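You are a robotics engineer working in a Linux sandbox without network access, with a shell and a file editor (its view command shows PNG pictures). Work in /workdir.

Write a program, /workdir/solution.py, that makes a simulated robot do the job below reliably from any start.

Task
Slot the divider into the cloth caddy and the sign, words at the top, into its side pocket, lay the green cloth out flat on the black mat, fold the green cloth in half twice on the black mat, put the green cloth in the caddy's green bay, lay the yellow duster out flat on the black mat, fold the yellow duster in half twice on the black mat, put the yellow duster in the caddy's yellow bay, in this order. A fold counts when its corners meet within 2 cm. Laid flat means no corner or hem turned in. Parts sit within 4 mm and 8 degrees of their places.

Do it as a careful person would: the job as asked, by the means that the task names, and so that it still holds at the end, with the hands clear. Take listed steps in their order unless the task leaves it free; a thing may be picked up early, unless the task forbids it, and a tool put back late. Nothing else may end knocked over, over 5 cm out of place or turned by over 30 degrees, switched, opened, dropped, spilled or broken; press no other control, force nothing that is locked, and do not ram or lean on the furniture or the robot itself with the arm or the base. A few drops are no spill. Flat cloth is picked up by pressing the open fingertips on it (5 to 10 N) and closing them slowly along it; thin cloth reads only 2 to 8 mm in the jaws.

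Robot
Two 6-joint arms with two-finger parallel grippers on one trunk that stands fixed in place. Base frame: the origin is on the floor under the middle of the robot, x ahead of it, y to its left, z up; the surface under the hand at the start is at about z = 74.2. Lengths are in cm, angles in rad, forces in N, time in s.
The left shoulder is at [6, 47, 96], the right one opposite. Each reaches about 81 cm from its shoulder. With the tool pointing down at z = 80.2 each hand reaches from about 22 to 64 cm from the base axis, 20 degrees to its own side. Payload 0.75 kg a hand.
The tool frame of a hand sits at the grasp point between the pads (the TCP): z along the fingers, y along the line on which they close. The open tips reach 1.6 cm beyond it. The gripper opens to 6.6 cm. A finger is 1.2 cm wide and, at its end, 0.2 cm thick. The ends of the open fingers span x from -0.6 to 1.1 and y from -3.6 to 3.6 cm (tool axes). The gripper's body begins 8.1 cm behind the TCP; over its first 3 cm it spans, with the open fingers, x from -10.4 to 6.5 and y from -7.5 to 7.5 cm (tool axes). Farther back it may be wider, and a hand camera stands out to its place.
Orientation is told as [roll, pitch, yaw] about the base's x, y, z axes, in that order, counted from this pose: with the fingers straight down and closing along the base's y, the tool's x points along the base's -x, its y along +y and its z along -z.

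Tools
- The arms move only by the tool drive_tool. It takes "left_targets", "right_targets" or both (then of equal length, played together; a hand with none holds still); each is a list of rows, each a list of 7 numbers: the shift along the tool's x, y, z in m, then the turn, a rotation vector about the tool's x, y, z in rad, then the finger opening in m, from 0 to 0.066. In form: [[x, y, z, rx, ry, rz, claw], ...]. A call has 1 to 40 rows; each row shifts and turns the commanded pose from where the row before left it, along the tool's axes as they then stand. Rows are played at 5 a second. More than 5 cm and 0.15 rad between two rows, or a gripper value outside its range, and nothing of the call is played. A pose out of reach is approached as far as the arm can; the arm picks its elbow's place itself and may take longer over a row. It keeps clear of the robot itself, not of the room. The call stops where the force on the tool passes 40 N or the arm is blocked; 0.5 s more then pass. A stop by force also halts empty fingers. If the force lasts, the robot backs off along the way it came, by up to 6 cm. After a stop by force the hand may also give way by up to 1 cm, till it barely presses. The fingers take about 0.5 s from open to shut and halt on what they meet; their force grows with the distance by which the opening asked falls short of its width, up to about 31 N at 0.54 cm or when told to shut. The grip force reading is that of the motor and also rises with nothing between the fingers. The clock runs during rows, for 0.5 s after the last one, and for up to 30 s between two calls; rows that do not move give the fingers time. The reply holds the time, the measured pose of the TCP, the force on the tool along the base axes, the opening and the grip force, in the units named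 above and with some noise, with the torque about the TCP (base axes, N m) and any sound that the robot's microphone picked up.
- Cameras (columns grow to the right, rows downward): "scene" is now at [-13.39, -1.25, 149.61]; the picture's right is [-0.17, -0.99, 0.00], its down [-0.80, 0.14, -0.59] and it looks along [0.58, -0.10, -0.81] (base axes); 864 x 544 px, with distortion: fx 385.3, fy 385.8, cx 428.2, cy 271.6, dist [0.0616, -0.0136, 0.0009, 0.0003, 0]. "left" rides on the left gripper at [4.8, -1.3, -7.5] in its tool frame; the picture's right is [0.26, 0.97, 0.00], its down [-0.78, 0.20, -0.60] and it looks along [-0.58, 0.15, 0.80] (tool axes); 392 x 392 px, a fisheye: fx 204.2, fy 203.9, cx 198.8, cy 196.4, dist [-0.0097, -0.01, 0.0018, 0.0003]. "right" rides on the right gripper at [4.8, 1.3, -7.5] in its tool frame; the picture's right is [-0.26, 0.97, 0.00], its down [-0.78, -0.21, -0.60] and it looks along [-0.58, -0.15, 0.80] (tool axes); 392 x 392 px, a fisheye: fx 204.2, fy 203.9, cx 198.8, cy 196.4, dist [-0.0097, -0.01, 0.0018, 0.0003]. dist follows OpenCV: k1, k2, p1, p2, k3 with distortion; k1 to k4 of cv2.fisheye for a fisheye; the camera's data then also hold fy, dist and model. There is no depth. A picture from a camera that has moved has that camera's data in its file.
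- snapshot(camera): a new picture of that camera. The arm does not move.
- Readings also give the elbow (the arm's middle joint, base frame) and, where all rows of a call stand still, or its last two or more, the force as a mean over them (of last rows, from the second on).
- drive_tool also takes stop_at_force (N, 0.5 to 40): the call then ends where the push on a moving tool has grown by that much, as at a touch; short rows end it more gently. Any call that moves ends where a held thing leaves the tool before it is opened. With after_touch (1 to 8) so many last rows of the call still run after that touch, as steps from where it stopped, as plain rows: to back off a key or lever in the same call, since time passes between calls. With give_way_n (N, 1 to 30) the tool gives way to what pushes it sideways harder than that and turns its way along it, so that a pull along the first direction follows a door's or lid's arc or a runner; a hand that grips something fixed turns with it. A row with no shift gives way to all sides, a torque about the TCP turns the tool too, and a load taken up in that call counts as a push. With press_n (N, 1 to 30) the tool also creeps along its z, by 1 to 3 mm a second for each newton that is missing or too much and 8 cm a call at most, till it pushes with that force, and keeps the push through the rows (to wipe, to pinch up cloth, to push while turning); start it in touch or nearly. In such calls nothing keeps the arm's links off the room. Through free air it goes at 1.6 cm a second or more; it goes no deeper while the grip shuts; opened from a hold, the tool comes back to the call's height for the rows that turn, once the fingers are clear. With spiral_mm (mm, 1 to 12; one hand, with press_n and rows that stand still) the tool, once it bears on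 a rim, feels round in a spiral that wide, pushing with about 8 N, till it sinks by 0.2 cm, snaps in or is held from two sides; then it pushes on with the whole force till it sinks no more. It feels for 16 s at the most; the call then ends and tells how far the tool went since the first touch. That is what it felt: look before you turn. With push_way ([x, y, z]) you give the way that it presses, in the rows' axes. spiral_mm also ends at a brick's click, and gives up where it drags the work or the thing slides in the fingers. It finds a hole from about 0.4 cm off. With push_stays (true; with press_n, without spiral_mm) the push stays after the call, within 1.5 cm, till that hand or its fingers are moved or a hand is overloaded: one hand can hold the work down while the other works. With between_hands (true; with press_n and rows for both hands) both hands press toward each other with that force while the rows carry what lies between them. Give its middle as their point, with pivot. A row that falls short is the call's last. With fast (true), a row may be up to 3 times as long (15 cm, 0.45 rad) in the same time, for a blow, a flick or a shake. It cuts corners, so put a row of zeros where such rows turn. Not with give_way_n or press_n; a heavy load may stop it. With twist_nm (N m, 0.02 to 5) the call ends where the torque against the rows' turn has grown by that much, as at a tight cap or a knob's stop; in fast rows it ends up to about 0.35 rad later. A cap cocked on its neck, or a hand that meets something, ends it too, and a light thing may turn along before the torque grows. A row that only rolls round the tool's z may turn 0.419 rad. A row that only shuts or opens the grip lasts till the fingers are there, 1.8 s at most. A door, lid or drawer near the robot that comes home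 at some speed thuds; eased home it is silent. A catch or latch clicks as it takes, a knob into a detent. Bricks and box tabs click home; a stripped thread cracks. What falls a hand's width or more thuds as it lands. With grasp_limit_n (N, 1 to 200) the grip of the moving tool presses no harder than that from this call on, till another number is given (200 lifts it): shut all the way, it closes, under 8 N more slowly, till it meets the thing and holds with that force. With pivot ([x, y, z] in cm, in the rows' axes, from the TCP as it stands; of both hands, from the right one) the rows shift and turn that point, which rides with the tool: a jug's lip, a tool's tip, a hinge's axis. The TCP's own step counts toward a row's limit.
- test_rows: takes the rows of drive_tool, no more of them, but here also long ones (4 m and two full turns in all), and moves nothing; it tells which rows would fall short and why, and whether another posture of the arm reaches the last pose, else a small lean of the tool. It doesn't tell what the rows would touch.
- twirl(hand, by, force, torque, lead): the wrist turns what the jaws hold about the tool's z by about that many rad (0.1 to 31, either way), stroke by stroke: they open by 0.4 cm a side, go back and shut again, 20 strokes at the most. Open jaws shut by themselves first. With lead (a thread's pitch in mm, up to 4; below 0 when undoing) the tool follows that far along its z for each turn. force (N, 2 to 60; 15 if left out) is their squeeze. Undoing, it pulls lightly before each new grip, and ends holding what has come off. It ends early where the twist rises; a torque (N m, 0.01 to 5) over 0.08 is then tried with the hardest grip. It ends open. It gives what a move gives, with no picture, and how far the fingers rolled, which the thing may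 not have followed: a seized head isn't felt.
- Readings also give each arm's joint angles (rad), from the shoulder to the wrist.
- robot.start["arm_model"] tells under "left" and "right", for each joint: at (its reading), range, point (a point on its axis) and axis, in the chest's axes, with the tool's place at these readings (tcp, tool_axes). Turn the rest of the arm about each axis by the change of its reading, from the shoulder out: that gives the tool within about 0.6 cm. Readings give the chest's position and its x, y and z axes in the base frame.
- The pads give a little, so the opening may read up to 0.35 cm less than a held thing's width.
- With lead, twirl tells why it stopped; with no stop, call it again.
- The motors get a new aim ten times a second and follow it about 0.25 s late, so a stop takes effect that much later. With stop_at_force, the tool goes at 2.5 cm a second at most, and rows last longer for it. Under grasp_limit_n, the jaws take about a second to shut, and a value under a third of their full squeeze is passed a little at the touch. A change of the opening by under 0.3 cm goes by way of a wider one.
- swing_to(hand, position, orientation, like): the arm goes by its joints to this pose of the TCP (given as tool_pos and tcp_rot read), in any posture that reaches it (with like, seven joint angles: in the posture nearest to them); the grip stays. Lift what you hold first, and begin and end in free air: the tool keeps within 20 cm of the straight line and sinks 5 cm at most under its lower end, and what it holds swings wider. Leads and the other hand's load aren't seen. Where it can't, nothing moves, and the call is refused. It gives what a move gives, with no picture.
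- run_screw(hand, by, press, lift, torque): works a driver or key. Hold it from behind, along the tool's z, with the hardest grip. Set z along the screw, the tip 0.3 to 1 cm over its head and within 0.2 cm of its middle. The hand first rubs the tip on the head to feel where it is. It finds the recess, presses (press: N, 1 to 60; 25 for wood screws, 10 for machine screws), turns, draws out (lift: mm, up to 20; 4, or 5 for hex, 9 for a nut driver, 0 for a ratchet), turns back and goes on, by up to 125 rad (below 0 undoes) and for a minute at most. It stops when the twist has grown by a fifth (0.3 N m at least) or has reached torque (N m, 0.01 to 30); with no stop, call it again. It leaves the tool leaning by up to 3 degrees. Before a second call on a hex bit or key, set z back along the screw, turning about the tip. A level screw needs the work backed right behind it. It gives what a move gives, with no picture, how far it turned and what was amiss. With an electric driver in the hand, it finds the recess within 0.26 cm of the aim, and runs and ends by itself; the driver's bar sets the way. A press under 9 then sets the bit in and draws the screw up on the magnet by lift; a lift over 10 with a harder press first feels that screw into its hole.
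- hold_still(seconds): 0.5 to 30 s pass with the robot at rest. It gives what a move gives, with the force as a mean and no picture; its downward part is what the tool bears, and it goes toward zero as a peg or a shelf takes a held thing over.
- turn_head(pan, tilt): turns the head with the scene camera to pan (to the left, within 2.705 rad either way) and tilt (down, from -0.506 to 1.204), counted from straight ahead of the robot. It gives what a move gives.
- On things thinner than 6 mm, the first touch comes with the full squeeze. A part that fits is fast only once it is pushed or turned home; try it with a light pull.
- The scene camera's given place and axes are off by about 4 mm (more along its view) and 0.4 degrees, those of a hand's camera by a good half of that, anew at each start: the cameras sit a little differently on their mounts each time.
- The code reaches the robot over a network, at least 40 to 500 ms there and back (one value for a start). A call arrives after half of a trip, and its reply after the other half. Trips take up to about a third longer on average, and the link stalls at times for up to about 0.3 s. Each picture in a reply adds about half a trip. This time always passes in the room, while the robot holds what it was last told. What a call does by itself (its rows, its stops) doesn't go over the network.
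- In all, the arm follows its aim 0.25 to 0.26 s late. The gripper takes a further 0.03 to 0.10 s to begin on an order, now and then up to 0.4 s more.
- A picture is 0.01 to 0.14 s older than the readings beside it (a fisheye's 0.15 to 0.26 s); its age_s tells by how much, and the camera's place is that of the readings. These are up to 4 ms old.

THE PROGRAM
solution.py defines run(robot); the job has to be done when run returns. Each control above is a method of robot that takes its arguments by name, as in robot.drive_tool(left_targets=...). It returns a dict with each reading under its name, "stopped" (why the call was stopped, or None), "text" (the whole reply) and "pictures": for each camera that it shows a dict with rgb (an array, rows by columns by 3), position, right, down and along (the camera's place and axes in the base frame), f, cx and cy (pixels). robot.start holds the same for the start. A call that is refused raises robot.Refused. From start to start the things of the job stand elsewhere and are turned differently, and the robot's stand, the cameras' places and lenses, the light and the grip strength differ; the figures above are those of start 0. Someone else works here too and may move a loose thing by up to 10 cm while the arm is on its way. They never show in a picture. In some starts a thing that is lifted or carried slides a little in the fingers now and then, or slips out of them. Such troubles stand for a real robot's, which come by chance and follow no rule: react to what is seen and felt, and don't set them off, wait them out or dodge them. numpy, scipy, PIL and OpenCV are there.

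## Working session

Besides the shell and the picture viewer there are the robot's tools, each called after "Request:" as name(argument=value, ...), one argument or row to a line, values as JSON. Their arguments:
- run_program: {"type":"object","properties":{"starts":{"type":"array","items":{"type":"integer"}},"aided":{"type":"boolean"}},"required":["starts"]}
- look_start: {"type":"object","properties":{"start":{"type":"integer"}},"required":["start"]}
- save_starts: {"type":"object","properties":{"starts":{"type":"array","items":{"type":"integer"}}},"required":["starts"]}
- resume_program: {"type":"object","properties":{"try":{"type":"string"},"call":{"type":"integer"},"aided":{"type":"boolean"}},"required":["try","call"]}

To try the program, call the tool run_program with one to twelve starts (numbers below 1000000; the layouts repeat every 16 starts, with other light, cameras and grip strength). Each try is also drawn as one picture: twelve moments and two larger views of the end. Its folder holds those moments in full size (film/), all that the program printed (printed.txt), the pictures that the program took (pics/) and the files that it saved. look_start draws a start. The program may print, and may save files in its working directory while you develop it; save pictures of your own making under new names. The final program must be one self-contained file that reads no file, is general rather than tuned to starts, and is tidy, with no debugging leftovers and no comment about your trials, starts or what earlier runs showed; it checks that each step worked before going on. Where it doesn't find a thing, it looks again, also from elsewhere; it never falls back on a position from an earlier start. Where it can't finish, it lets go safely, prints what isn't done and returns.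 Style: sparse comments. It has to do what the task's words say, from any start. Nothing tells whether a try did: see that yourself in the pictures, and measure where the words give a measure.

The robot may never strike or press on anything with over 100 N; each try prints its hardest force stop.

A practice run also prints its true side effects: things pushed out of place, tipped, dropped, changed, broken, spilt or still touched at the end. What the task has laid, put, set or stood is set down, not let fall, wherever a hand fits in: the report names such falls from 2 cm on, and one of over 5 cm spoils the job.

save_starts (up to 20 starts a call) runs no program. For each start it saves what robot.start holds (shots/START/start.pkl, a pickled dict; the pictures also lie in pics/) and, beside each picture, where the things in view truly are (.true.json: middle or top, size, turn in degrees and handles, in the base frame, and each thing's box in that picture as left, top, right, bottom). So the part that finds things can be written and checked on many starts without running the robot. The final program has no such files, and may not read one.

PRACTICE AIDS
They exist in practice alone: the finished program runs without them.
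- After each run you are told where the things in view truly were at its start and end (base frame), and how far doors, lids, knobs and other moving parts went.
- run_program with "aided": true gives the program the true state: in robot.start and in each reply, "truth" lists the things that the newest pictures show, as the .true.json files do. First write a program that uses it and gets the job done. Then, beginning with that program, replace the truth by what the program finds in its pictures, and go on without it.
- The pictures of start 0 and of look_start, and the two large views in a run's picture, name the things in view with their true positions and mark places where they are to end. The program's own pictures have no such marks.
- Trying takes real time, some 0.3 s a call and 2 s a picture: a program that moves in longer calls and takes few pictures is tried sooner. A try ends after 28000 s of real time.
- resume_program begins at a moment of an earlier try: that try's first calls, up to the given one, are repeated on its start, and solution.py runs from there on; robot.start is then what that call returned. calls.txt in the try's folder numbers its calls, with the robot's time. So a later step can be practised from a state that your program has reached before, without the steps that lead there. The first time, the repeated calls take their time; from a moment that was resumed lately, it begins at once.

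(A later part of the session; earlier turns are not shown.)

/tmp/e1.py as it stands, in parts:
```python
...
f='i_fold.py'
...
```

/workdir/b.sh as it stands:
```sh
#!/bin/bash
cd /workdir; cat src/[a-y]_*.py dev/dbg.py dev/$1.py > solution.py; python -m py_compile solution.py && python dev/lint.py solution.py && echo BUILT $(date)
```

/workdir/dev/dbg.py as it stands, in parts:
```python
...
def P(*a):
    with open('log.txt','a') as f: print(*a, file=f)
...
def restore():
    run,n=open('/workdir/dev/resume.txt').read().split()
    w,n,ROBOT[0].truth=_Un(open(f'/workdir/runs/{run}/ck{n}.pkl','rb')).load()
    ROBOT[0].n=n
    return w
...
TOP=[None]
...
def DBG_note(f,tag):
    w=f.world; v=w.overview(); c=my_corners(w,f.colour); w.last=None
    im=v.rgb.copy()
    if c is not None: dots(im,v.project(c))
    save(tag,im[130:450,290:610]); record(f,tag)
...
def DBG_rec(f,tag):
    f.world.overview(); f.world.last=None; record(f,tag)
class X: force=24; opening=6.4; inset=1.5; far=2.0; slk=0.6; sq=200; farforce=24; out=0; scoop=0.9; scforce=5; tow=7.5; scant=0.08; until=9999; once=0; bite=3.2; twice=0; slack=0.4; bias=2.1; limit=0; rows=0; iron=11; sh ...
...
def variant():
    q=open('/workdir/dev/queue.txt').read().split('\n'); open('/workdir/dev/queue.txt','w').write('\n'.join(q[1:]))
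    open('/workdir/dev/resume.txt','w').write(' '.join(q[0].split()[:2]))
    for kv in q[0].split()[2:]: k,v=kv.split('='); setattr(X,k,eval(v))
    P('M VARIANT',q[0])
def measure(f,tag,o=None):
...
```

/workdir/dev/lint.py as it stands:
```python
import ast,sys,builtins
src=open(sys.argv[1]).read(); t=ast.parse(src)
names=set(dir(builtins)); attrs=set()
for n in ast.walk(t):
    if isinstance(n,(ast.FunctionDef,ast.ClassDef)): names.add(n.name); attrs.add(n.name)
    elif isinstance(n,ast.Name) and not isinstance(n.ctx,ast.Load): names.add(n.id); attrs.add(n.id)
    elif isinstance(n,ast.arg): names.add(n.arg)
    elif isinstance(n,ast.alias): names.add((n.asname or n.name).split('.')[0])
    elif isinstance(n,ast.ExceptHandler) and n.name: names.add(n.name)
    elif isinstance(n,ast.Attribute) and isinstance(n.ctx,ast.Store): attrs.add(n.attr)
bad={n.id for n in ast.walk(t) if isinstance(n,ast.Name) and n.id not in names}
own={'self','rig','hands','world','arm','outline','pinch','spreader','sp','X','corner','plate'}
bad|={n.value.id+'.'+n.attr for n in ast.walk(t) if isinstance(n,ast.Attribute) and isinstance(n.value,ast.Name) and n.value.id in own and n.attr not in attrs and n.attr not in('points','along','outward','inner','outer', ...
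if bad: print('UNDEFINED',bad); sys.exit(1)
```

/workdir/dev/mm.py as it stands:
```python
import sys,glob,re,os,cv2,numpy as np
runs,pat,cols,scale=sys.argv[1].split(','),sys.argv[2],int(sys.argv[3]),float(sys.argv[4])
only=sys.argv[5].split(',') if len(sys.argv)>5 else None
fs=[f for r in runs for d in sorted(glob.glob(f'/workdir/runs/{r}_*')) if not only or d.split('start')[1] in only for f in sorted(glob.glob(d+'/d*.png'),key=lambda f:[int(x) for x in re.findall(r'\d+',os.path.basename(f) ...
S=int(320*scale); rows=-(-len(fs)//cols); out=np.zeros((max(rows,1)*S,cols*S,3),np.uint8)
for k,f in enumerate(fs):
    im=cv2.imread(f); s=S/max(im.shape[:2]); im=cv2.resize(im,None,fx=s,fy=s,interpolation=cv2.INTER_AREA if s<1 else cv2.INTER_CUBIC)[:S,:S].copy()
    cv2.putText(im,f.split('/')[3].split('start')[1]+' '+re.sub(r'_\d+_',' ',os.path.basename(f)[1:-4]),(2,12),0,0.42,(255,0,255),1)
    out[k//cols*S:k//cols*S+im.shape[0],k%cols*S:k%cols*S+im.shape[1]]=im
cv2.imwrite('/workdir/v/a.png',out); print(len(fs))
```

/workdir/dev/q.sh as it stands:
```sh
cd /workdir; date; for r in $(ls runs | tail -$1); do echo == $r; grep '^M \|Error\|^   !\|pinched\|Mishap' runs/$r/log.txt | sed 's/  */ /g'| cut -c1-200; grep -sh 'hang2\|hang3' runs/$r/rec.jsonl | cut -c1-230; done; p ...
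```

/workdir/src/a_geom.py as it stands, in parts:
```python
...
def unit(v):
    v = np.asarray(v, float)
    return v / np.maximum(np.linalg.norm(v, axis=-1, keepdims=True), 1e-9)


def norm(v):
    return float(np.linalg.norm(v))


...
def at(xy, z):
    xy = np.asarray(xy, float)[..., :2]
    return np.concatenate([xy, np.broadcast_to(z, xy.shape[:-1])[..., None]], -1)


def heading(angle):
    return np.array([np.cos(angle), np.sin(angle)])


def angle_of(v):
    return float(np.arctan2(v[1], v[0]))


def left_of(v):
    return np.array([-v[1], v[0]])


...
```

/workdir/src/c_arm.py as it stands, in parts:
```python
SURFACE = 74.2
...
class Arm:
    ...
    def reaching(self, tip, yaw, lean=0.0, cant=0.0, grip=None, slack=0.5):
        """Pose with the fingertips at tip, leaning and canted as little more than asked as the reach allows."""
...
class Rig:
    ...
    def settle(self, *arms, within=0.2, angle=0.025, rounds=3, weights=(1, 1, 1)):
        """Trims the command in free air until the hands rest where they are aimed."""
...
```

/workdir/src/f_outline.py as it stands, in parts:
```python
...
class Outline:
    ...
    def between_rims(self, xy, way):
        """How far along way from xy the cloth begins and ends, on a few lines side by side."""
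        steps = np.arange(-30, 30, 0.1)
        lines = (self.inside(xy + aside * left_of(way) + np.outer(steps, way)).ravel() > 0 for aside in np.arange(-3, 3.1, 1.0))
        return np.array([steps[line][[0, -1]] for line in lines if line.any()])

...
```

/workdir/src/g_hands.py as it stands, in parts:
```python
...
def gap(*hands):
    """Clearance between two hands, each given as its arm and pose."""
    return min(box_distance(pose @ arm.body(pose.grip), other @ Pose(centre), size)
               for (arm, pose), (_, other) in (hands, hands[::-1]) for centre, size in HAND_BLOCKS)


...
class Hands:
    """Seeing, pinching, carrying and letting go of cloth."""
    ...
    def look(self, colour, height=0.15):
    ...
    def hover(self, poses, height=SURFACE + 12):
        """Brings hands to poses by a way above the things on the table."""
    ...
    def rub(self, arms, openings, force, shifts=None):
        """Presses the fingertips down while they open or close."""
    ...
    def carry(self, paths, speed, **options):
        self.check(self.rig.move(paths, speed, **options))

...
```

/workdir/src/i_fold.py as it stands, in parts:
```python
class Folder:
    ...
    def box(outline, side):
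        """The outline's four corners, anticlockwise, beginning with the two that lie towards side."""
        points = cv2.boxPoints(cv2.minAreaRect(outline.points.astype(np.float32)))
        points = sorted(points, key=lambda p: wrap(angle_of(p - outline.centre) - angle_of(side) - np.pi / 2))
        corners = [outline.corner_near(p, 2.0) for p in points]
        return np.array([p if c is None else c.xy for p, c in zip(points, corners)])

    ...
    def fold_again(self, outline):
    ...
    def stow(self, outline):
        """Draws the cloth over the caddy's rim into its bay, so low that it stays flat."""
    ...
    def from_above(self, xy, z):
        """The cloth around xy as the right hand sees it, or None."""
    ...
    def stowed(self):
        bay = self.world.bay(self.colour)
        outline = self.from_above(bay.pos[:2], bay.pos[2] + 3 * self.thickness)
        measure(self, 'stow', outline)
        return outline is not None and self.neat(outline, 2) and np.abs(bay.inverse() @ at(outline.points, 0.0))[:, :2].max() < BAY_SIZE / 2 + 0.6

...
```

View /workdir/v/a.png

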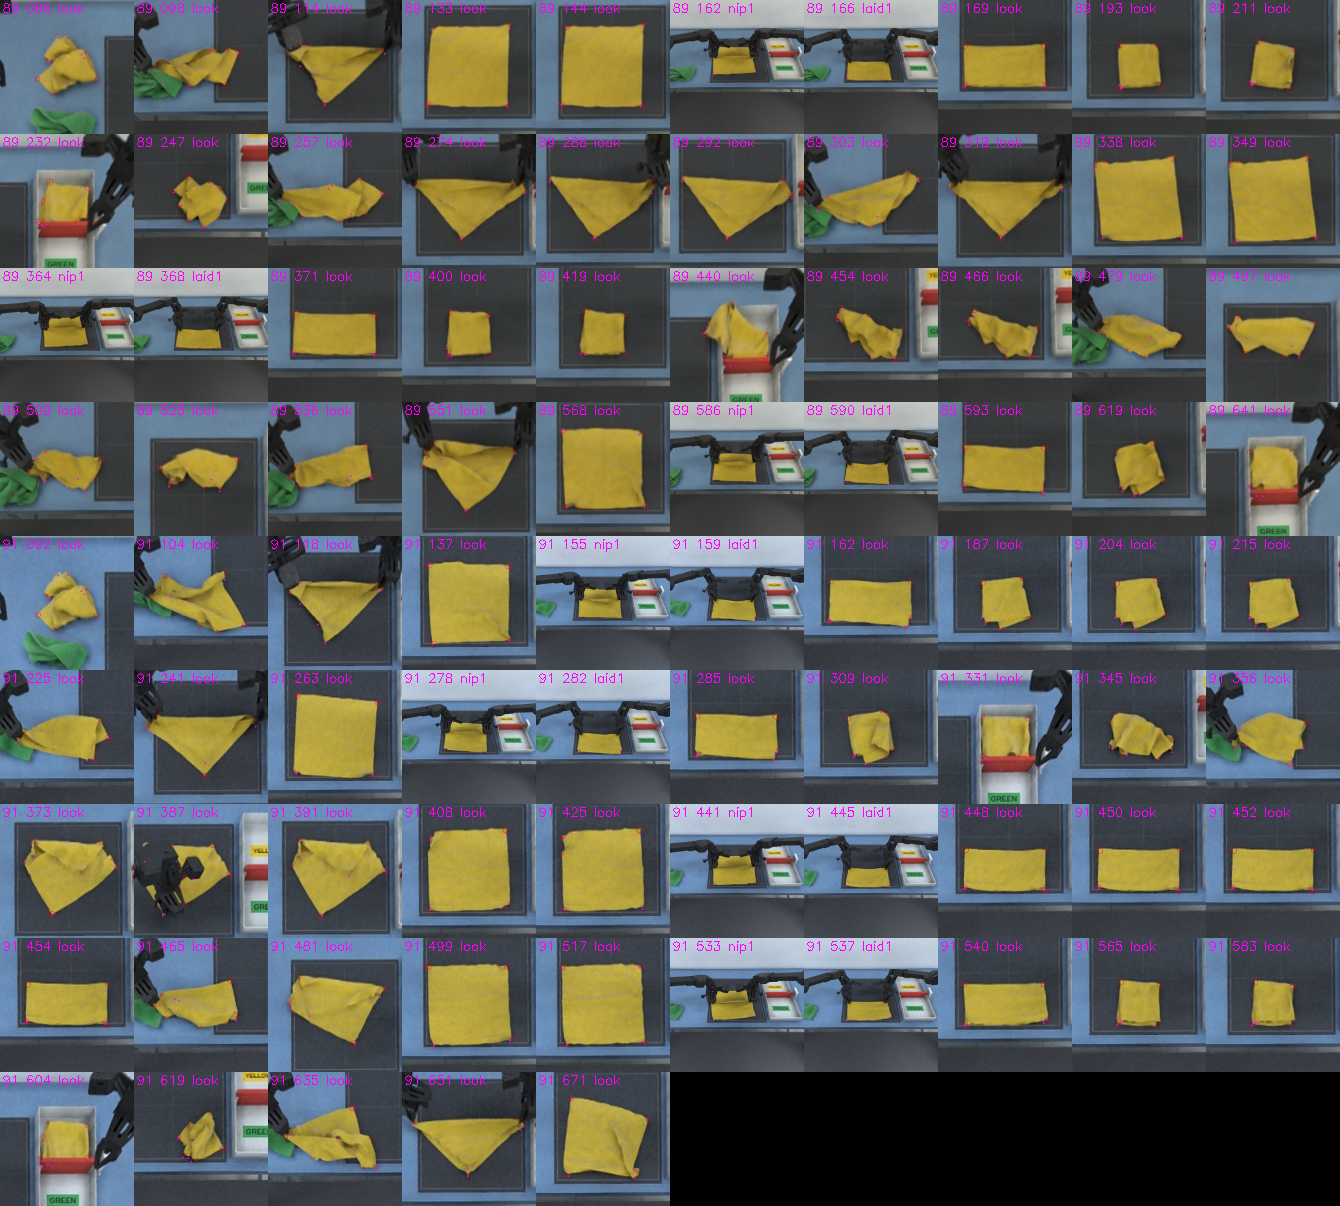

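```bash
cd /workdir; cat > dev/p_z.py <<'E'
X.light=0; X.back=2.0; X.sqz=1; X.inset=2.0; X.stow=0; X.aside=3.5
_nip=Hands.nip
def nip(self,pinches,force,shifts=None):
    if X.light and len(pinches)==2 and np.ndim(force):
        arms=[p.arm for p in pinches]; f=TOP[0]
        self.rub(arms,np.r_[np.linspace(X.opening,1.8,10),1.8],force); DBG_rec(f,'ra')
        for light in np.atleast_1d(X.light):
            self.rub(arms,np.r_[np.linspace(1.8,1.8+X.back,5),1.8+X.back],light); DBG_rec(f,'rb'); P('M  light',light,[a.force for a in arms])
            self.rub(arms,np.r_[np.linspace(1.8+X.back,1.8,5),1.8],force); DBG_rec(f,'rc')
        return self.rub(arms,np.r_[np.linspace(1.8,0,5),0,0],force)
    return _nip(self,pinches,force,shifts)
Hands.nip=nip
def squeeze(f,o):
    h=f.hands; L,R=f.rig.arms
    c=f.box(o,heading(0.0)); side=unit(c[0]-c[1]); along=left_of(side)
    spot=c[1]+X.aside*side; d=np.median(o.between_rims(spot,along),0); P('M  depth',d,along)
    def poses(gap,z):
        far=spot+along*(d[1]-0.2); near=far-along*gap
        return {L:L.reaching(at(near,SURFACE+z),angle_of(side),0.1,0.15,0.0),R:R.reaching(at(far+along*max(gap-16,0),SURFACE+z),angle_of(-side),0.2,0.1,0.0)}
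    p=poses(17,4); P('M  gap',gap((L,p[L]),(R,p[R])),gap(*poses(13.5,0).items()))
    h.hover(p); h.carry(poses(17,1.2),8,rest=1); f.rig.settle(L,R,within=0.15)
    h.carry(poses(17,0.0),4)
    for g in (16,15,14.4,13.8,13.2,12.6):
        h.carry(poses(g,0.0),3,rest=1); DBG_note(f,'sq%.1f'%g)
    h.carry({a:[poses(17,0.3)[a],poses(17,6)[a]] for a in (L,R)},6)
@guarded
def run(robot):
    variant(); f=restore(); TOP[0]=f; h=f.hands; colour=f.colour
    o=h.look(colour,0.15+f.thickness); measure(f,'f1',o)
    f.fold_again(o)
    o=h.look(colour,0.15+2*f.thickness); measure(f,'f2',o)
    f.from_above(o.centre,SURFACE+3*f.thickness)
    if X.sqz:
        squeeze(f,o)
        o=h.look(colour,0.15+2*f.thickness); measure(f,'f2s',o)
        f.from_above(o.centre,SURFACE+3*f.thickness)
    if X.stow: f.stow(o); f.stowed()
E
cat > dev/x9.py <<'E'
import json,sys,glob,numpy as np
np.set_printoptions(precision=1,suppress=True,linewidth=220,floatmode='fixed',sign=' ')
for r in sorted(sum((glob.glob('/workdir/runs/%s*'%a) for a in sys.argv[1].split(',')),[])):
    R=[json.loads(l) for l in open(r+'/rec.jsonl')]; print(r[-11:]); idx=[0,1,2,3]
    for e in R:
        if e['c'] is None: continue
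        c=np.array(e['c'])
        if e['tag']=='f1':
            left=np.argsort(-c[:,1])[:2]; right=np.argsort(-c[:,1])[2:]
            L=left[np.argsort(c[left,2])]; Rr=right[np.argsort(c[right,2])]; idx=[L[1],L[0],Rr[0],Rr[1]]
        c=c[idx]; t=np.array(e['tips']); xy=max(np.linalg.norm((a-b)[:2]) for a in c for b in c)
        print('  %-6s'%e['tag'],*(c-[0,0,74.2]),'XY%.1f'%xy,'tips',*(t-[0,0,74.2]),e['w'],e.get('box',''))
E
./b.sh p_z; echo "086_start86 172 light=(2,6)" > dev/queue.txt
```

```text
BUILT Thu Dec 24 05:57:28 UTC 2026
```

Request:
resume_program(
  try="086_start86",
  call=172,
  aided=true,
)

```text
start 86: the program ran to its end; ended at 464 s after 66 calls; force stops 0; side effects: none; picture: runs/087_start86/film.png
truly, at the start (base frame, cm): red divider middle [54.7, -0.6, 76.7], turned -116.0 degrees; white sign middle [42.1, -18.2, 77.7], turned -108.0 degrees; green cloth middle [37.4, 25.9, 76.9], its own corners [[43.6, 32.6, 74.4], [35.0, 28.3, 74.3], [30.1, 21.3, 74.7], [41.3, 35.4, 78.7]], 20% lying open; black mat top [47.7, -6.5, 74.2], turned -90.0 degrees; caddy's green bay top [38.4, -36.0, 74.4], turned -90.0 degrees; yellow duster middle [56.7, 24.0, 75.5], its own corners [[58.2, 31.0, 74.1], [60.7, 19.9, 74.1], [59.5, 19.0, 77.2], [52.8, 35.1, 74.2]], 31% lying open; caddy's yellow bay top [57.6, -36.0, 74.4], turned -90.0 degrees; cloth caddy middle [48.0, -37.0, 76.0], turned -90.0 degrees
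truly, at the end (base frame, cm): red divider middle [48.1, -36.1, 76.9], turned -90.0 degrees; white sign middle [48.1, -46.3, 77.9], turned -180.0 degrees; green cloth middle [38.6, -4.6, 75.4], its own corners [[31.0, 0.7, 75.2], [31.9, 1.6, 76.5], [32.6, 2.2, 74.5], [31.3, 0.0, 74.5]], 28% lying open; black mat top [47.7, -6.5, 74.2], turned -90.0 degrees; caddy's green bay top [38.4, -36.0, 74.4], turned -90.0 degrees; yellow duster middle [56.7, 24.0, 75.5], its own corners [[58.2, 31.0, 74.1], [60.7, 19.9, 74.1], [59.5, 19.0, 77.2], [52.8, 35.1, 74.2]], 31% lying open; caddy's yellow bay top [57.6, -36.0, 74.4], turned -90.0 degrees; cloth caddy middle [48.0, -37.0, 76.0], turned -90.0 degrees
```

```bash
cd /workdir; grep -v "^     \[" runs/087*/log.txt | cut -c1-200; python dev/x9.py 087; python dev/mm.py 087 'above|sq' 4 1
```

```text
M VARIANT 086_start86 172 light=(2,6)
LOOK 173 t 344.1 wall 639 held [] area 0.52 (0.5, [[29.7, -18.3, 74.6], [29.5, -17.9, 75.5], [29.7, 9.5, 75.2], [30.3, 9.4, 74.5]])
M g f1 173 t344 WORST 1.0 [-0.6  0.1  0.7] [-0.2  0.4  0.9] box [15.4 28. ] at [-17.9   2.2]
M   leans [0.55, 0.0] [31.2 -4.6] [41.6 -4.8]
   locate left [ 0.06 -0.06] [-0.04  0.02] 56 0.136 1504
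   locate right [-0.6  -0.54] [-0.03  0.08] 60 0.149 940
   touch [array([0.28, 0.36]), array([-0.3 ,  0.33])]
   touch [array([0.03, 0.15]), array([-0.11,  0.11])]
   touch [array([0.07, 0.18]), array([-0.02,  0.04])]
M  light 2 [array([0.6, 1.1, 2.6]), array([-0.3,  0.2,  0.9])]
   ! 194 388.6 ['stopped in row 4 (left hand): the held thing left the tool; the commanded pose is now the measured one']
M  light 6 [array([0.8, 3.1, 6.7]), array([-0.2,  1.6,  6. ])]
   ! 200 398.4 ['stopped in row 6 (left hand): the held thing left the tool; the commanded pose is now the measured one']
M   bar 43.01313279902265 0.35 -4.0
LOOK 215 t 428.9 wall 886 held [] area 0.28 (0.27, [[29.9, 0.3, 75.4], [31.1, 1.2, 76.6], [31.6, 1.8, 74.5], [30.0, -0.4, 74.6]])
M g f2 215 t428 XY 2.7 3d 2.8 [-1.6 -2.2  0.1] [-1.7 -1.5  0.9] [-0.5 -0.6  2.1] box [15.  15.6] at [-17.1   7.2]
M  depth [-15.4   0. ] [1.  0.1]
M  gap 5.596173220291933 1.1210107682289632
LOOK 236 t 459.8 wall 944 held [] area 0.28 (0.28, [[31.0, 0.7, 75.2], [31.9, 1.6, 76.5], [32.6, 2.2, 74.5], [31.3, 0.0, 74.5]])
M g f2s 236 t459 XY 2.6 3d 2.6 [1.3 2.2 0. ] [-0.3  0.7  0.7] [0.6 1.6 2. ] box [14.9 15.2] at [-16.    7.6]
087_start86
  f1     [ 29.5   9.9   1.0] [ 30.1   9.8   0.3] [ 29.5 -17.9   0.4] [ 29.3 -17.5   1.3] XY27.8 tips [ 36.3  36.1  19.3] [ 36.2 -36.3  19.2] [4.51, 4.49] [15.4, 28.0]
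  touch2 [ 29.4   9.7   1.0] [ 29.9   9.6   0.3] [ 29.2 -17.6   0.4] [ 29.0 -17.2   1.3] XY27.3 tips [31.3 -4.7  1.0] [41.5 -4.7  0.4] [6.21, 6.39] 
  ra     [ 29.3   7.4   1.0] [ 29.7   7.4   0.3] [ 28.9 -15.5   0.4] [ 28.7 -15.1   1.3] XY22.9 tips [31.3 -4.5  0.8] [41.4 -4.9  0.1] [1.85, 2.05] 
  rb     [ 29.3   8.4   1.0] [ 29.8   8.4   0.3] [ 28.8 -16.3   0.4] [ 28.6 -15.8   1.3] XY24.7 tips [31.2 -4.4  1.1] [41.5 -4.8  0.4] [3.78, 3.83] 
  rc     [ 29.4   7.7   1.0] [ 29.8   7.8   0.3] [ 28.6 -15.6   0.4] [ 28.4 -15.2   1.3] XY23.4 tips [31.3 -4.5  1.0] [41.4 -4.8  0.3] [2.42, 2.29] 
  rb     [ 29.8   8.8   1.0] [ 30.2   8.8   0.3] [ 28.1 -16.0   0.4] [ 27.9 -15.6   1.3] XY24.9 tips [31.1 -4.1  1.0] [41.2 -5.0  0.3] [3.77, 3.73] 
  rc     [ 29.6   7.6   1.0] [ 30.0   7.7   0.4] [ 28.0 -15.1   0.4] [ 27.8 -14.6   1.3] XY22.9 tips [31.2 -4.2  1.0] [41.2 -5.2  0.2] [1.86, 1.79] 
  nip2   [ 29.4   7.0   1.0] [ 30.0   7.5   0.4] [ 28.0 -15.0   0.4] [ 27.8 -14.4   1.3] XY22.6 tips [31.3 -4.2  0.9] [41.1 -5.2  0.1] [1.0, 1.06] 
  lift2  [27.5 -4.6  4.4] [28.5 -5.6  2.9] [28.5 -6.4  3.5] [27.8 -7.1  5.3] XY2.5 tips [29.6 -5.6 16.0] [39.0 -5.8 15.8] [0.81, 0.96] 
  hang2  [ 20.4   2.7   4.3] [ 19.8   1.5   2.8] [ 19.1   1.3   3.4] [ 18.1   2.5   5.6] XY2.3 tips [ 20.1   0.8  16.0] [20.3 -8.7 15.9] [0.74, 0.81] 
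  laid2  [ 32.2   2.4   0.3] [ 30.5   0.3   0.4] [ 30.4   1.0   1.2] [ 31.8   1.9   2.3] XY2.7 tips [ 42.6   0.5   2.5] [42.9 -8.6  2.1] [0.74, 0.8] 
  f2     [ 31.4   2.2   0.3] [ 29.8   0.0   0.4] [ 29.7   0.7   1.2] [ 30.9   1.6   2.4] XY2.7 tips [ 36.3  35.8  19.5] [ 36.5 -35.9  19.4] [4.46, 4.48] [15.0, 15.6]
  sq16.0 [ 31.4   2.2   0.3] [ 29.8   0.0   0.4] [ 29.7   0.7   1.3] [ 31.0   1.6   2.4] XY2.7 tips [29.3 -1.9  0.1] [45.6 -0.5 -0.0] [0.0, 0.0] 
  sq15.0 [ 31.5   2.2   0.3] [ 30.2   0.0   0.5] [ 30.1   0.6   1.5] [ 31.1   1.6   2.8] XY2.6 tips [30.1 -1.9  0.1] [45.6 -0.5 -0.0] [0.0, 0.0] 
  sq14.4 [ 31.8   2.3   0.3] [ 31.0   0.1   0.4] [ 30.7   0.7   1.5] [ 31.6   1.6   3.1] XY2.3 tips [30.7 -1.9  0.1] [45.5 -0.5 -0.0] [0.0, 0.0] 
  sq13.8 [ 31.9   2.3   0.3] [ 31.2   0.1   0.3] [ 31.0   0.6   1.5] [ 31.8   1.5   3.2] XY2.3 tips [31.2 -1.9  0.0] [45.2 -0.3 -0.0] [0.0, 0.0] 
  sq13.2 [ 32.2   2.3   0.3] [ 31.8   0.2   0.4] [ 31.6   0.7   1.4] [ 32.3   1.6   3.2] XY2.1 tips [31.8 -1.8  0.1] [45.2 -0.3 -0.0] [0.0, 0.0] 
  sq12.6 [ 32.6   2.3   0.3] [ 32.3   0.2   0.4] [ 32.1   0.7   1.4] [ 32.7   1.7   3.1] XY2.1 tips [32.2 -1.8  0.0] [45.2 -0.3 -0.0] [0.0, 0.0] 
  f2s    [ 32.4   2.6   0.3] [ 31.1   0.4   0.3] [ 30.8   1.1   1.0] [ 31.7   2.0   2.3] XY2.6 tips [ 36.7  36.0  19.1] [ 36.3 -35.9  19.0] [4.51, 4.5] [14.9, 15.2]
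8
```

View /workdir/v/a.png

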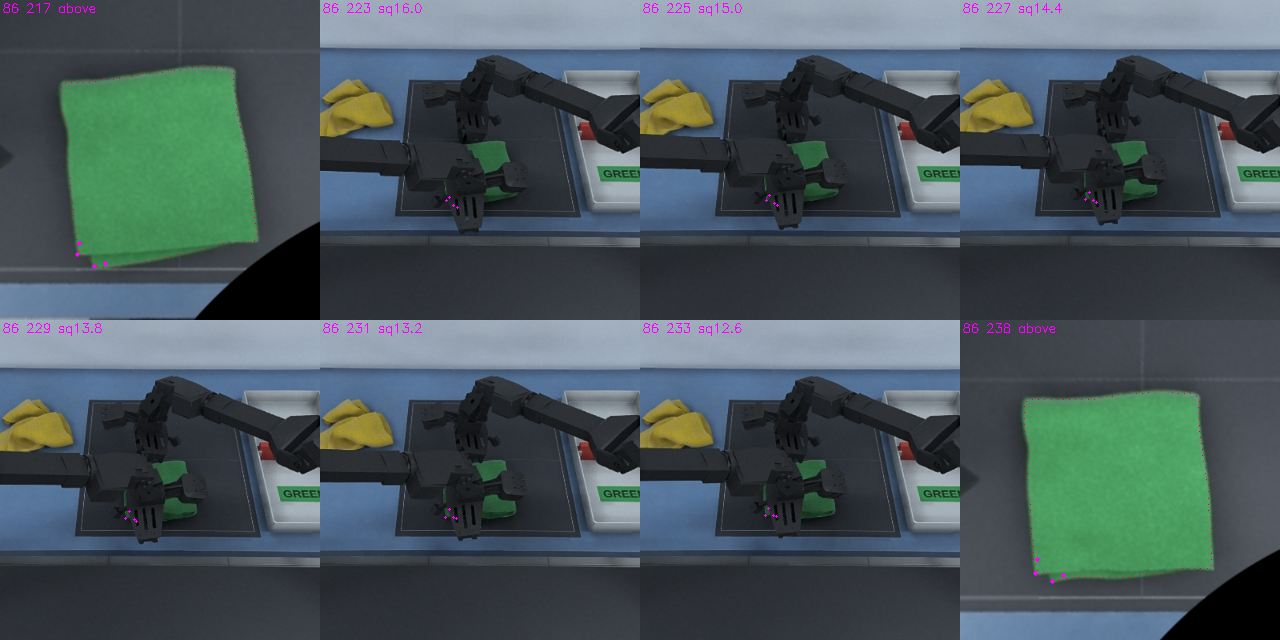

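```bash
cd /workdir; grep -h "^M   spine\|^M y f2h" runs/086_start{87,89,91,97,99}/log.txt | cut -c1-120; python dev/mm.py 086 're1|re2' 8 0.52 87,89,91,97,99
```

```text
M y f2h 195 t352 XY 0.7 3d 1.2 [0.5 0.3 0.1] [-0.1  0.1  0.2] [ 0.6 -0.1  1. ] box [13.9 14.4] at [-16.1   7.4]
M   spine 0.21
M y f2h 213 t377 XY 0.7 3d 1.2 [0.4 0.4 0.1] [-0.1  0.1  0.2] [ 0.6 -0.1  1. ] box [13.9 14.3] at [-16.3   8.2]
M   spine 0.32
M y f2h 353 t673 XY 5.2 3d 5.2 [1.  1.5 0. ] [1.3 5.  0. ] [0.1 4.  0.6] box [14.2 16.7] at [-16.4   3.5]
M   spine 0.21
M y f2h 372 t698 XY 5.4 3d 5.4 [0.9 2.  0. ] [0.9 5.3 0. ] [-0.2  4.2  0.7] box [14.2 16.6] at [-16.7   3.8]
M   spine 0.24
M y f2h 195 t330 XY 1.5 3d 2.0 [0.9 0.4 0. ] [-0.3 -0.2  0.6] [ 0.4 -1.   1.4] box [14.1 14.6] at [-15.7   6.7]
M   spine 0.21
M y f2h 213 t355 XY 2.0 3d 2.4 [1.  0.2 0. ] [-0.2 -0.3  0.7] [ 0.5 -1.7  1.4] box [14.  14.7] at [-13.4   7.6]
M   spine 0.34
M y f2h 402 t739 XY 3.1 3d 3.2 [0.3 1.2 0.5] [2.6 1.7 0.5] [-0.1  0.1  0.8] box [14.6 15. ] at [-15.2   9.6]
M   spine 0.23
M y f2h 421 t765 XY 3.2 3d 3.3 [2.7 1.7 0.5] [0.5 1.3 0.6] [ 0.  -0.1  0.9] box [14.5 15.2] at [-14.1  10.2]
M   spine 0.81
M y f2h 621 t1176 XY 7.4 3d 7.4 [2.8 6.8 0.2] [-0.4  1.9  0.4] [1.  5.9 0.5] box [15.  16.5] at [-17.5   2.4]
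M   spine 0.29
M y f2h 189 t326 XY 7.3 3d 7.3 [3.9 6.2 0. ] [3.9 6.2 0.2] [1.8 5.  0.4] box [16.3 16.3] at [-15.9   6.8]
M   spine 0.27
M y f2h 311 t541 XY 4.8 3d 4.9 [2.4 4.  0.5] [3.2 3.6 0.8] [3.  3.4 0.9] box [14.2 16.6] at [-16.4   5.6]
M   spine 0.29
M y f2h 567 t1026 XY 2.3 3d 2.3 [-2.1 -0.2  0.2] [-1.7 -1.6  0.2] [-1.3 -1.3  0.3] box [14.9 14.9] at [-15.2   8.3]
M   spine 0.23
M y f2h 585 t1049 XY 2.6 3d 2.6 [-2.  -0.2  0.2] [-1.5 -2.1  0.2] [-1.1 -1.3  0.6] box [14.8 14.9] at [-15.2   9.2]
M   spine 0.32
M y f2h 207 t359 XY 1.9 3d 1.9 [1.7 0.9 0.1] [0.9 0.5 0.6] [1.5 0.4 0.7] box [14. 15.] at [-15.4   7.6]
M   spine 0.71
M y f2h 400 t748 XY 2.6 3d 2.7 [2.3 0.4 0.4] [1.6 2.  0.9] [1.3 1.7 1.1] box [15. 15.] at [-15.6   7.9]
M   spine 0.78
M y f2h 551 t1030 XY 1.1 3d 1.4 [-0.1 -0.5  0.2] [-0.5 -0.1  0.2] [-0.2 -1.1  0.8] box [13.8 14.5] at [-16.1   5.9]
M   spine 0.34
M y f2h 497 t1063 XY 3.4 3d 3.4 [ 0.2 -0.3  0.2] [-2.2 -2.6  0.5] [-0.4 -2.5  0.6] box [15.3 15.5] at [-15.3   1. ]
M   spine 0.21
M y f2h 515 t1090 XY 3.3 3d 3.3 [ 0.2 -0.3  0.2] [-2.1 -2.5  0.5] [-0.3 -2.4  0.6] box [15.2 15.3] at [-15.4   1.8]
M   spine 0.21
M y f2h 533 t1117 XY 3.4 3d 3.4 [ 0.1 -0.3  0.2] [-2.1 -2.7  0.3] [-0.3 -2.5  0.5] box [15.2 15.5] at [-15.3   2.8]
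M   spine 0.21
38
```

View /workdir/v/a.png

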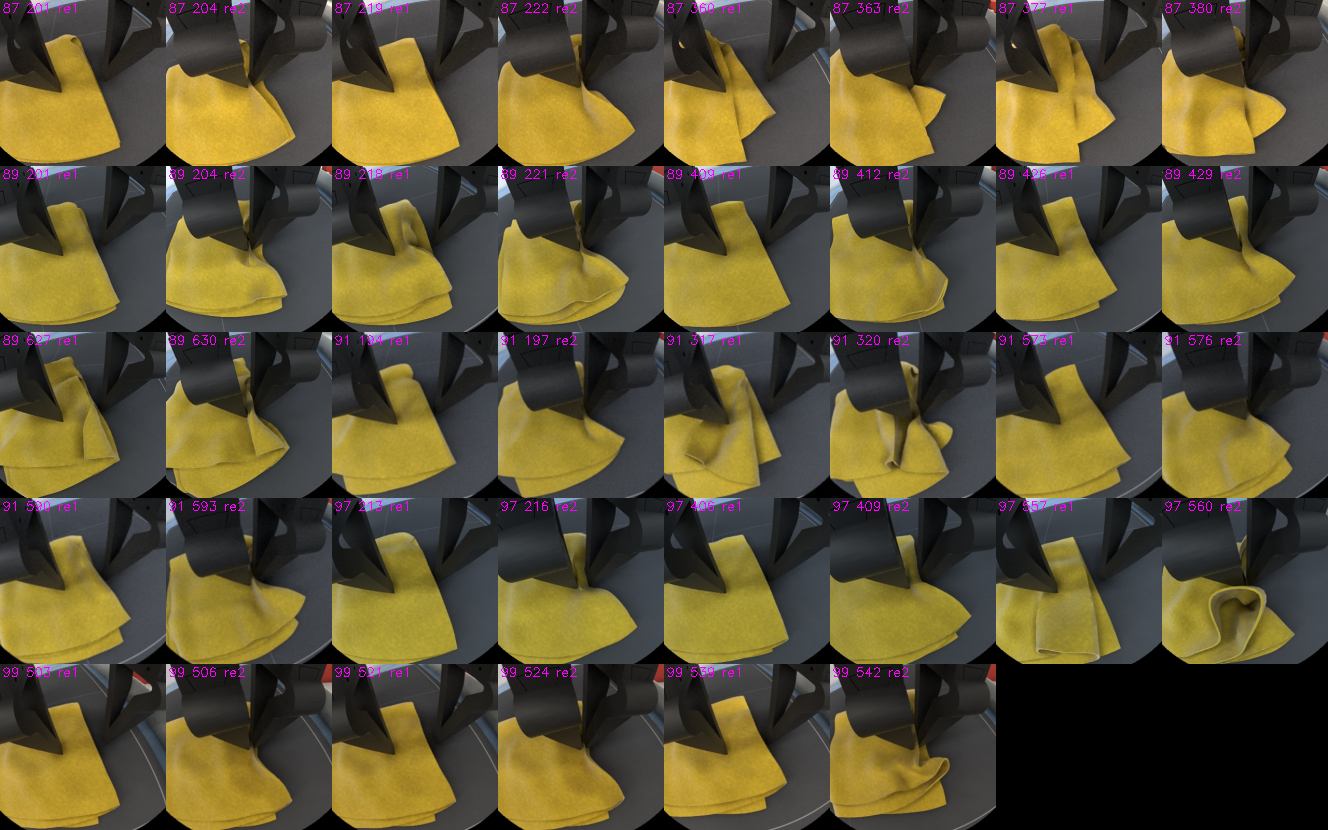

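```bash
cd /workdir; for s in 87 89 91 93 97 99; do echo == $s; grep -h "^M y flat\|^M   short\|^M y f1\|   spread.*True\|^M   mishap" runs/086_start$s/log.txt | sed 's/  */ /g' | cut -c1-150; done; cat > dev/flats.py <<'E'
import json,glob,sys,cv2,numpy as np
ims=[]
for d in sorted(glob.glob(f'runs/{sys.argv[1]}_start*')):
    try: R=[json.loads(l) for l in open(d+'/rec.jsonl')]
    except: continue
    for r in R:
        if r['colour']==sys.argv[2] and r['tag'] in sys.argv[3].split(','):
            g=glob.glob(d+'/d%03d_*look.png'%r['n'])
            if g:
                im=cv2.imread(g[0])[35:285,35:285].copy(); cv2.putText(im,d[-2:]+' %d '%r['n']+r['tag'],(2,14),0,0.45,(255,0,255),1); ims.append(im)
n=6
while len(ims)%n: ims.append(ims[0]*0)
cv2.imwrite('v/a.png',np.vstack([np.hstack(ims[i:i+n]) for i in range(0,len(ims),n)]))
E
python dev/flats.py 086 y flat0,flat1
```

```text
== 87
 spread 22.7 hem True leading [-1. 0.48] middle -5.039973944715452
 spread 24.3 hem True leading [-1. -1.] middle -5.039973944715452
M y flat0 140 t247 open 0.95 sides [26.5 26.2 27. 26.5] z [0.6 0.2 0.1 0.1] box [27.8 27.8] at [-4.4 1.9]
M short [1.2 0.64 1.15 0.63]
M y f1 164 t292 WORST 0.9 [-0.4 -0.3 0. ] [0.7 0.2 0.6] box [14.4 28.1] at [-17.8 2.3]
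M mishap 208 only one half of the cloth was caught
 spread 23.0 hem True leading [-1. 0.87] middle -5.039973944715452
 spread 24.3 hem True leading [-1. -1.] middle -5.039973944715452
M y flat0 310 t587 open 0.96 sides [25.7 27.1 26.8 26.7] z [0.1 1.2 0.9 1.4] box [27.8 27.8] at [-5. 2.]
M short [0.73 0.46 1.33 0.86]
M y f1 329 t627 WORST 2.2 [ 0.1 -0.4 0.9] [ 1.3 -1.6 0.9] box [14.4 28.4] at [-17.6 1.9]
M mishap 367 only one half of the cloth was caught
M mishap 384 only one half of the cloth was caught
 spread 23.5 hem True leading [-1. -1.] middle -5.039973944715452
M y flat0 447 t841 open 0.95 sides [26.4 26.1 27.1 26. ] z [1.1 0.1 0.1 0.1] box [27.5 27.7] at [-4.4 1.7]
M short [0.7 0.55 1.05 0.8 ]
M y f1 469 t878 WORST 1.1 [1. 0.4 0.1] [ 0. -0.3 0.4] box [14.5 27.9] at [-17. 2.4]
M mishap 489 the cloth slipped
 spread 25.5 hem True leading [ 0.66 -1. ] middle -5.789973944715452
 spread 21.0 hem True leading [-1. -1.] middle -5.789973944715452
M mishap 597 the cloth slipped
== 89
 spread 25.6 hem True leading [-1. 0.96] middle -5.580801824024721
M y flat0 133 t223 open 0.95 sides [26.7 26.7 27.3 26. ] z [1.2 0.5 0.3 0.1] box [27.7 28.5] at [-1.8 3.1]
M short [0.79 0.04 2.65 0.56]
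M y flat1 144 t241 open 0.95 sides [26.7 26.7 27.3 26.6] z [1.2 0.5 0.3 0.1] box [27.7 28.5] at [-1.7 3.1]
M short [0.81 0.04 1.9 0.58]
M y f1 169 t286 WORST 1.6 [ 0.1 -0.3 0.3] [1.2 0.4 0.9] box [14.5 27.7] at [-17.5 2.9]
M mishap 208 only one half of the cloth was caught
M mishap 285 the cloth slipped
 spread 23.5 hem True leading [-1. -1.] middle -4.830801824024721
M y flat0 338 t624 open 0.96 sides [24.6 26.3 26.9 27.3] z [1.7 1.5 0.7 0.1] box [27.8 28.9] at [-4.1 3.2]
M short [0.52 0.94 0.71 2.78]
M y flat1 349 t642 open 0.97 sides [25.7 26.3 27. 27.5] z [1.7 1.5 0.7 0.1] box [27.8 28.7] at [-4.4 3.3]
M short [0.5 0.9 0.68 1.43]
M y f1 371 t684 WORST 0.9 [ 0. -0.8 0.3] [ 0. -0.5 0.7] box [14.3 28.4] at [-17.7 3.4]
M mishap 416 only one half of the cloth was caught
M mishap 462 the cloth slipped
 spread 26.5 hem True leading [0.92 1. ] middle -5.580801824024721
 spread 22.4 hem True leading [-0.98 1. ] middle -5.580801824024721
 spread 23.8 hem True leading [-1. -0.96] middle -5.580801824024721
M y flat0 568 t1082 open 0.94 sides [26.3 26.2 26.9 24.9] z [0.6 0.1 0.7 1. ] box [27.7 27.7] at [-4.2 2.6]
M short [0.64 2.01 0.34 1.39]
M y f1 593 t1124 WORST 2.9 [-0.7 0.1 0. ] [-2.9 0. 0.1] box [15.3 27.7] at [-17.3 4.3]
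== 91
 spread 22.6 hem True leading [-1. -0.96] middle -4.695205665875602
M y flat0 137 t237 open 0.95 sides [26.3 25.5 27.3 27.4] z [1.2 0.1 0.1 0.5] box [27.5 27.6] at [-4.7 1.4]
M short [0.91 1.71 0.81 0.72]
M y f1 162 t277 WORST 3.0 [0.2 0.8 0.4] [-2.7 1.2 0.3] box [15.4 28.2] at [-18.2 1.9]
M mishap 201 only one half of the cloth was caught
M mishap 211 the cloth slipped
 spread 23.7 hem True leading [-1. -1.] middle -3.595205665875602
M y flat0 263 t457 open 0.97 sides [27.2 27.6 25.2 26.2] z [0.1 0.1 0.1 0.1] box [27.6 27.7] at [-4.3 0.9]
M short [1.78 1.14 0.26 1.11]
M y f1 285 t497 WORST 2.8 [ 0.9 -0.4 0.2] [-2.6 1. 0. ] box [15. 28.2] at [-17.8 1.8]
 spread 24.6 hem True leading [-0.56 1. ] middle -3.9452056658756023
M mishap 384 the cloth slipped
 spread 23.7 hem True leading [-1. -1.] middle -3.9452056658756023
M y flat0 408 t737 open 0.96 sides [24.7 26.3 25.4 25.9] z [0.1 1.6 1.5 0.5] box [27.8 27.8] at [-4.4 1.5]
M short [1.67 0.63 2.48 0.89]
M y flat1 425 t767 open 0.96 sides [24.8 26.9 25.9 26.4] z [0.1 1.2 1.5 0.7] box [27.8 27.8] at [-4.5 1.5]
M short [1.1 0.66 1.77 0.89]
M y f1 448 t808 WORST 1.3 [-0.1 0.6 0.6] [0.2 0.5 1.2] box [14.5 27.7] at [-18. 1.7]
M mishap 448 the cloth is out of reach
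M mishap 450 the cloth is out of reach
M mishap 452 the cloth is out of reach
 spread 26.2 hem True leading [ 0.78 -1. ] middle -3.9452056658756023
 spread 22.6 hem True leading [-1. -1.] middle -3.9452056658756023
M y flat0 499 t911 open 0.96 sides [26.7 26.1 25.1 26.3] z [1.1 0.4 0.1 0.7] box [27.2 28. ] at [-5.5 2.8]
M short [1.23 1.3 0.31 1.44]
M y flat1 517 t942 open 0.96 sides [26.4 26.3 26.1 26.4] z [1.1 0.1 0.1 0.7] box [27.2 27.8] at [-5.5 2.7]
M short [0.42 1.3 0.58 1.15]
M y f1 540 t980 WORST 1.5 [-0.2 -1.3 0.8] [-1. 1.1 0.2] box [14.3 28.6] at [-17.4 0.9]
M mishap 580 only one half of the cloth was caught
 spread 22.6 hem True leading [-1. -1.] middle -3.9452056658756023
== 93
 spread 28.0 hem True leading [-0.58 1. ] middle 2.4677599512867237
M mishap 134 the cloth slipped
 spread 22.3 hem True leading [-0.82 -1. ] middle 2.4677599512867237
 spread 23.1 hem True leading [-0.99 -1. ] middle 2.4677599512867237
 spread 23.6 hem True leading [ 0.9 -1. ] middle 2.4677599512867237
 spread 23.9 hem True leading [-1. 0.69] middle 4.467759951286723
 spread 24.7 hem True leading [-1. -1.] middle 2.4677599512867237
M y flat0 368 t793 open 0.96 sides [26.3 25.9 25.4 26.5] z [0.1 0.1 0.6 1.5] box [27.5 27.9] at [-5.2 -1.5]
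M short [1.94 0.76 1.71 0.58]
M y f1 385 t828 WORST 1.9 [-0.5 1.5 1. ] [0.7 1. 1. ] box [14.2 28. ] at [-17.4 -3.6]
M mishap 404 the cloth slipped
 spread 24.1 hem True leading [0.75 1. ] middle 1.7177599512867237
 spread 22.7 hem True leading [-1. 0.99] middle 2.4677599512867237
 spread 24.3 hem True leading [-1. -1.] middle 2.4677599512867237
 spread 23.9 hem True leading [-1. -1.] middle 2.4677599512867237
 spread 23.9 hem True leading [-1. -1.] middle 2.4677599512867237
== 97
 spread 22.3 hem True leading [-1. 0.88] middle -5.207906260727685
M mishap 146 the cloth slipped
M y flat0 153 t260 open 0.96 sides [26.5 26.2 26.5 25.5] z [0.9 0.1 0.1 1.7] box [27.8 28.3] at [-3.6 1.7]
M short [1.85 0.33 1.8 0.51]
M y f1 176 t302 WORST 1.0 [0.1 0.1 0.6] [0.5 0.8 0.4] box [14.3 28.1] at [-17.7 2.8]
 spread 27.7 hem True leading [-0.92 1. ] middle -5.207906260727685
M mishap 278 the cloth slipped
 spread 22.7 hem True leading [-1. -1.] middle -5.207906260727685
 spread 25.5 hem True leading [1. 1.] middle -5.207906260727685
 spread 25.1 hem True leading [-1. -1.] middle -5.207906260727685
M y flat0 341 t645 open 0.98 sides [26.8 26.2 26.1 25.9] z [0.9 0.1 0.1 0.6] box [27.7 28.1] at [-4.9 1.4]
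M short [1.56 0.24 1.17 1.14]
M y f1 366 t687 WORST 1.7 [0.3 0.4 0.2] [0.7 1.5 0.3] box [14.4 28. ] at [-17.5 2.8]
 spread 24.3 hem True leading [-1. -1.] middle -5.207906260727685
M y flat0 481 t905 open 0.97 sides [27. 26.5 25.8 25.1] z [0.1 0.8 1.2 0.2] box [27.8 28.1] at [-4.2 1.5]
M short [0.41 1.3 1.15 1.8 ]
M y flat1 501 t937 open 0.97 sides [27.2 26.9 26. 25.9] z [0.2 0.7 1.1 0.2] box [27.7 28. ] at [-4.4 1.6]
M short [0.3 0.89 1.31 0.81]
M y f1 523 t978 WORST 1.4 [0.2 0. 0.3] [-0.2 -0.4 1.3] box [14.4 27.9] at [-17.6 2.8]
 spread 21.1 hem True leading [-1. -1.] middle -5.957906260727685
== 99
 spread 24.3 hem True leading [-0.97 1. ] middle 2.2716424077679833
M mishap 130 the cloth slipped
M mishap 173 the cloth slipped
 spread 23.3 hem True leading [-1. -1.] middle 2.2716424077679833
 spread 20.7 hem True leading [-1. -0.96] middle 1.8716424077679834
 spread 23.3 hem True leading [1. 1.] middle 2.2716424077679833
M y flat0 273 t601 open 0.97 sides [26.3 26.1 26. 25.8] z [0.2 1.5 0.1 1.7] box [27.7 27.8] at [-1.6 -2.7]
M short [0.67 1.03 0.45 1.79]
M y flat1 289 t632 open 0.96 sides [26.9 26.2 26. 25.5] z [0.2 1.2 0.1 1.9] box [27.8 27.9] at [-1.4 -2.6]
M short [0.63 1.38 0.63 1.82]
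M y f1 311 t676 WORST 0.9 [ 0.5 -0.4 0.6] [0.5 0. 0.3] box [14.3 28. ] at [-17.1 -3.6]
M mishap 334 the cloth slipped
 spread 27.7 hem True leading [ 0.51 -1. ] middle 2.2716424077679833
 spread 25.2 hem True leading [-1. -1.] middle 2.2716424077679833
M y flat0 386 t849 open 0.96 sides [25.5 24.1 26.2 27.2] z [1.4 0.1 1. 0.1] box [27.9 28.5] at [-3.8 -2.6]
M short [2.38 0.44 2.48 0.71]
M y flat1 402 t882 open 0.96 sides [26.5 24. 26.1 27. ] z [1.4 0.1 1. 0.1] box [28. 28.1] at [-3.7 -2.4]
M short [2.21 0.46 1.61 0.64]
 spread 23.9 hem True leading [1. 1.] middle 2.2716424077679833
M y flat0 421 t920 open 0.97 sides [26.4 26.4 27.1 25.8] z [1.2 0.1 0.9 0.1] box [28. 28.4] at [-2.3 -0.7]
M short [1.11 0.21 1.56 0.81]
M y flat1 440 t956 open 0.97 sides [26.7 26.1 27.2 26.8] z [1.2 0.1 0.9 0.1] box [28.1 28.1] at [-2. -0.7]
M short [1.32 0.22 1.64 0.81]
M y f1 466 t1003 WORST 1.0 [0.1 1. 0.3] [0.1 1. 0.2] box [14.1 28.1] at [-17.3 -3.4]
M mishap 510 only one half of the cloth was caught
M mishap 528 only one half of the cloth was caught
M mishap 546 only one half of the cloth was caught
```

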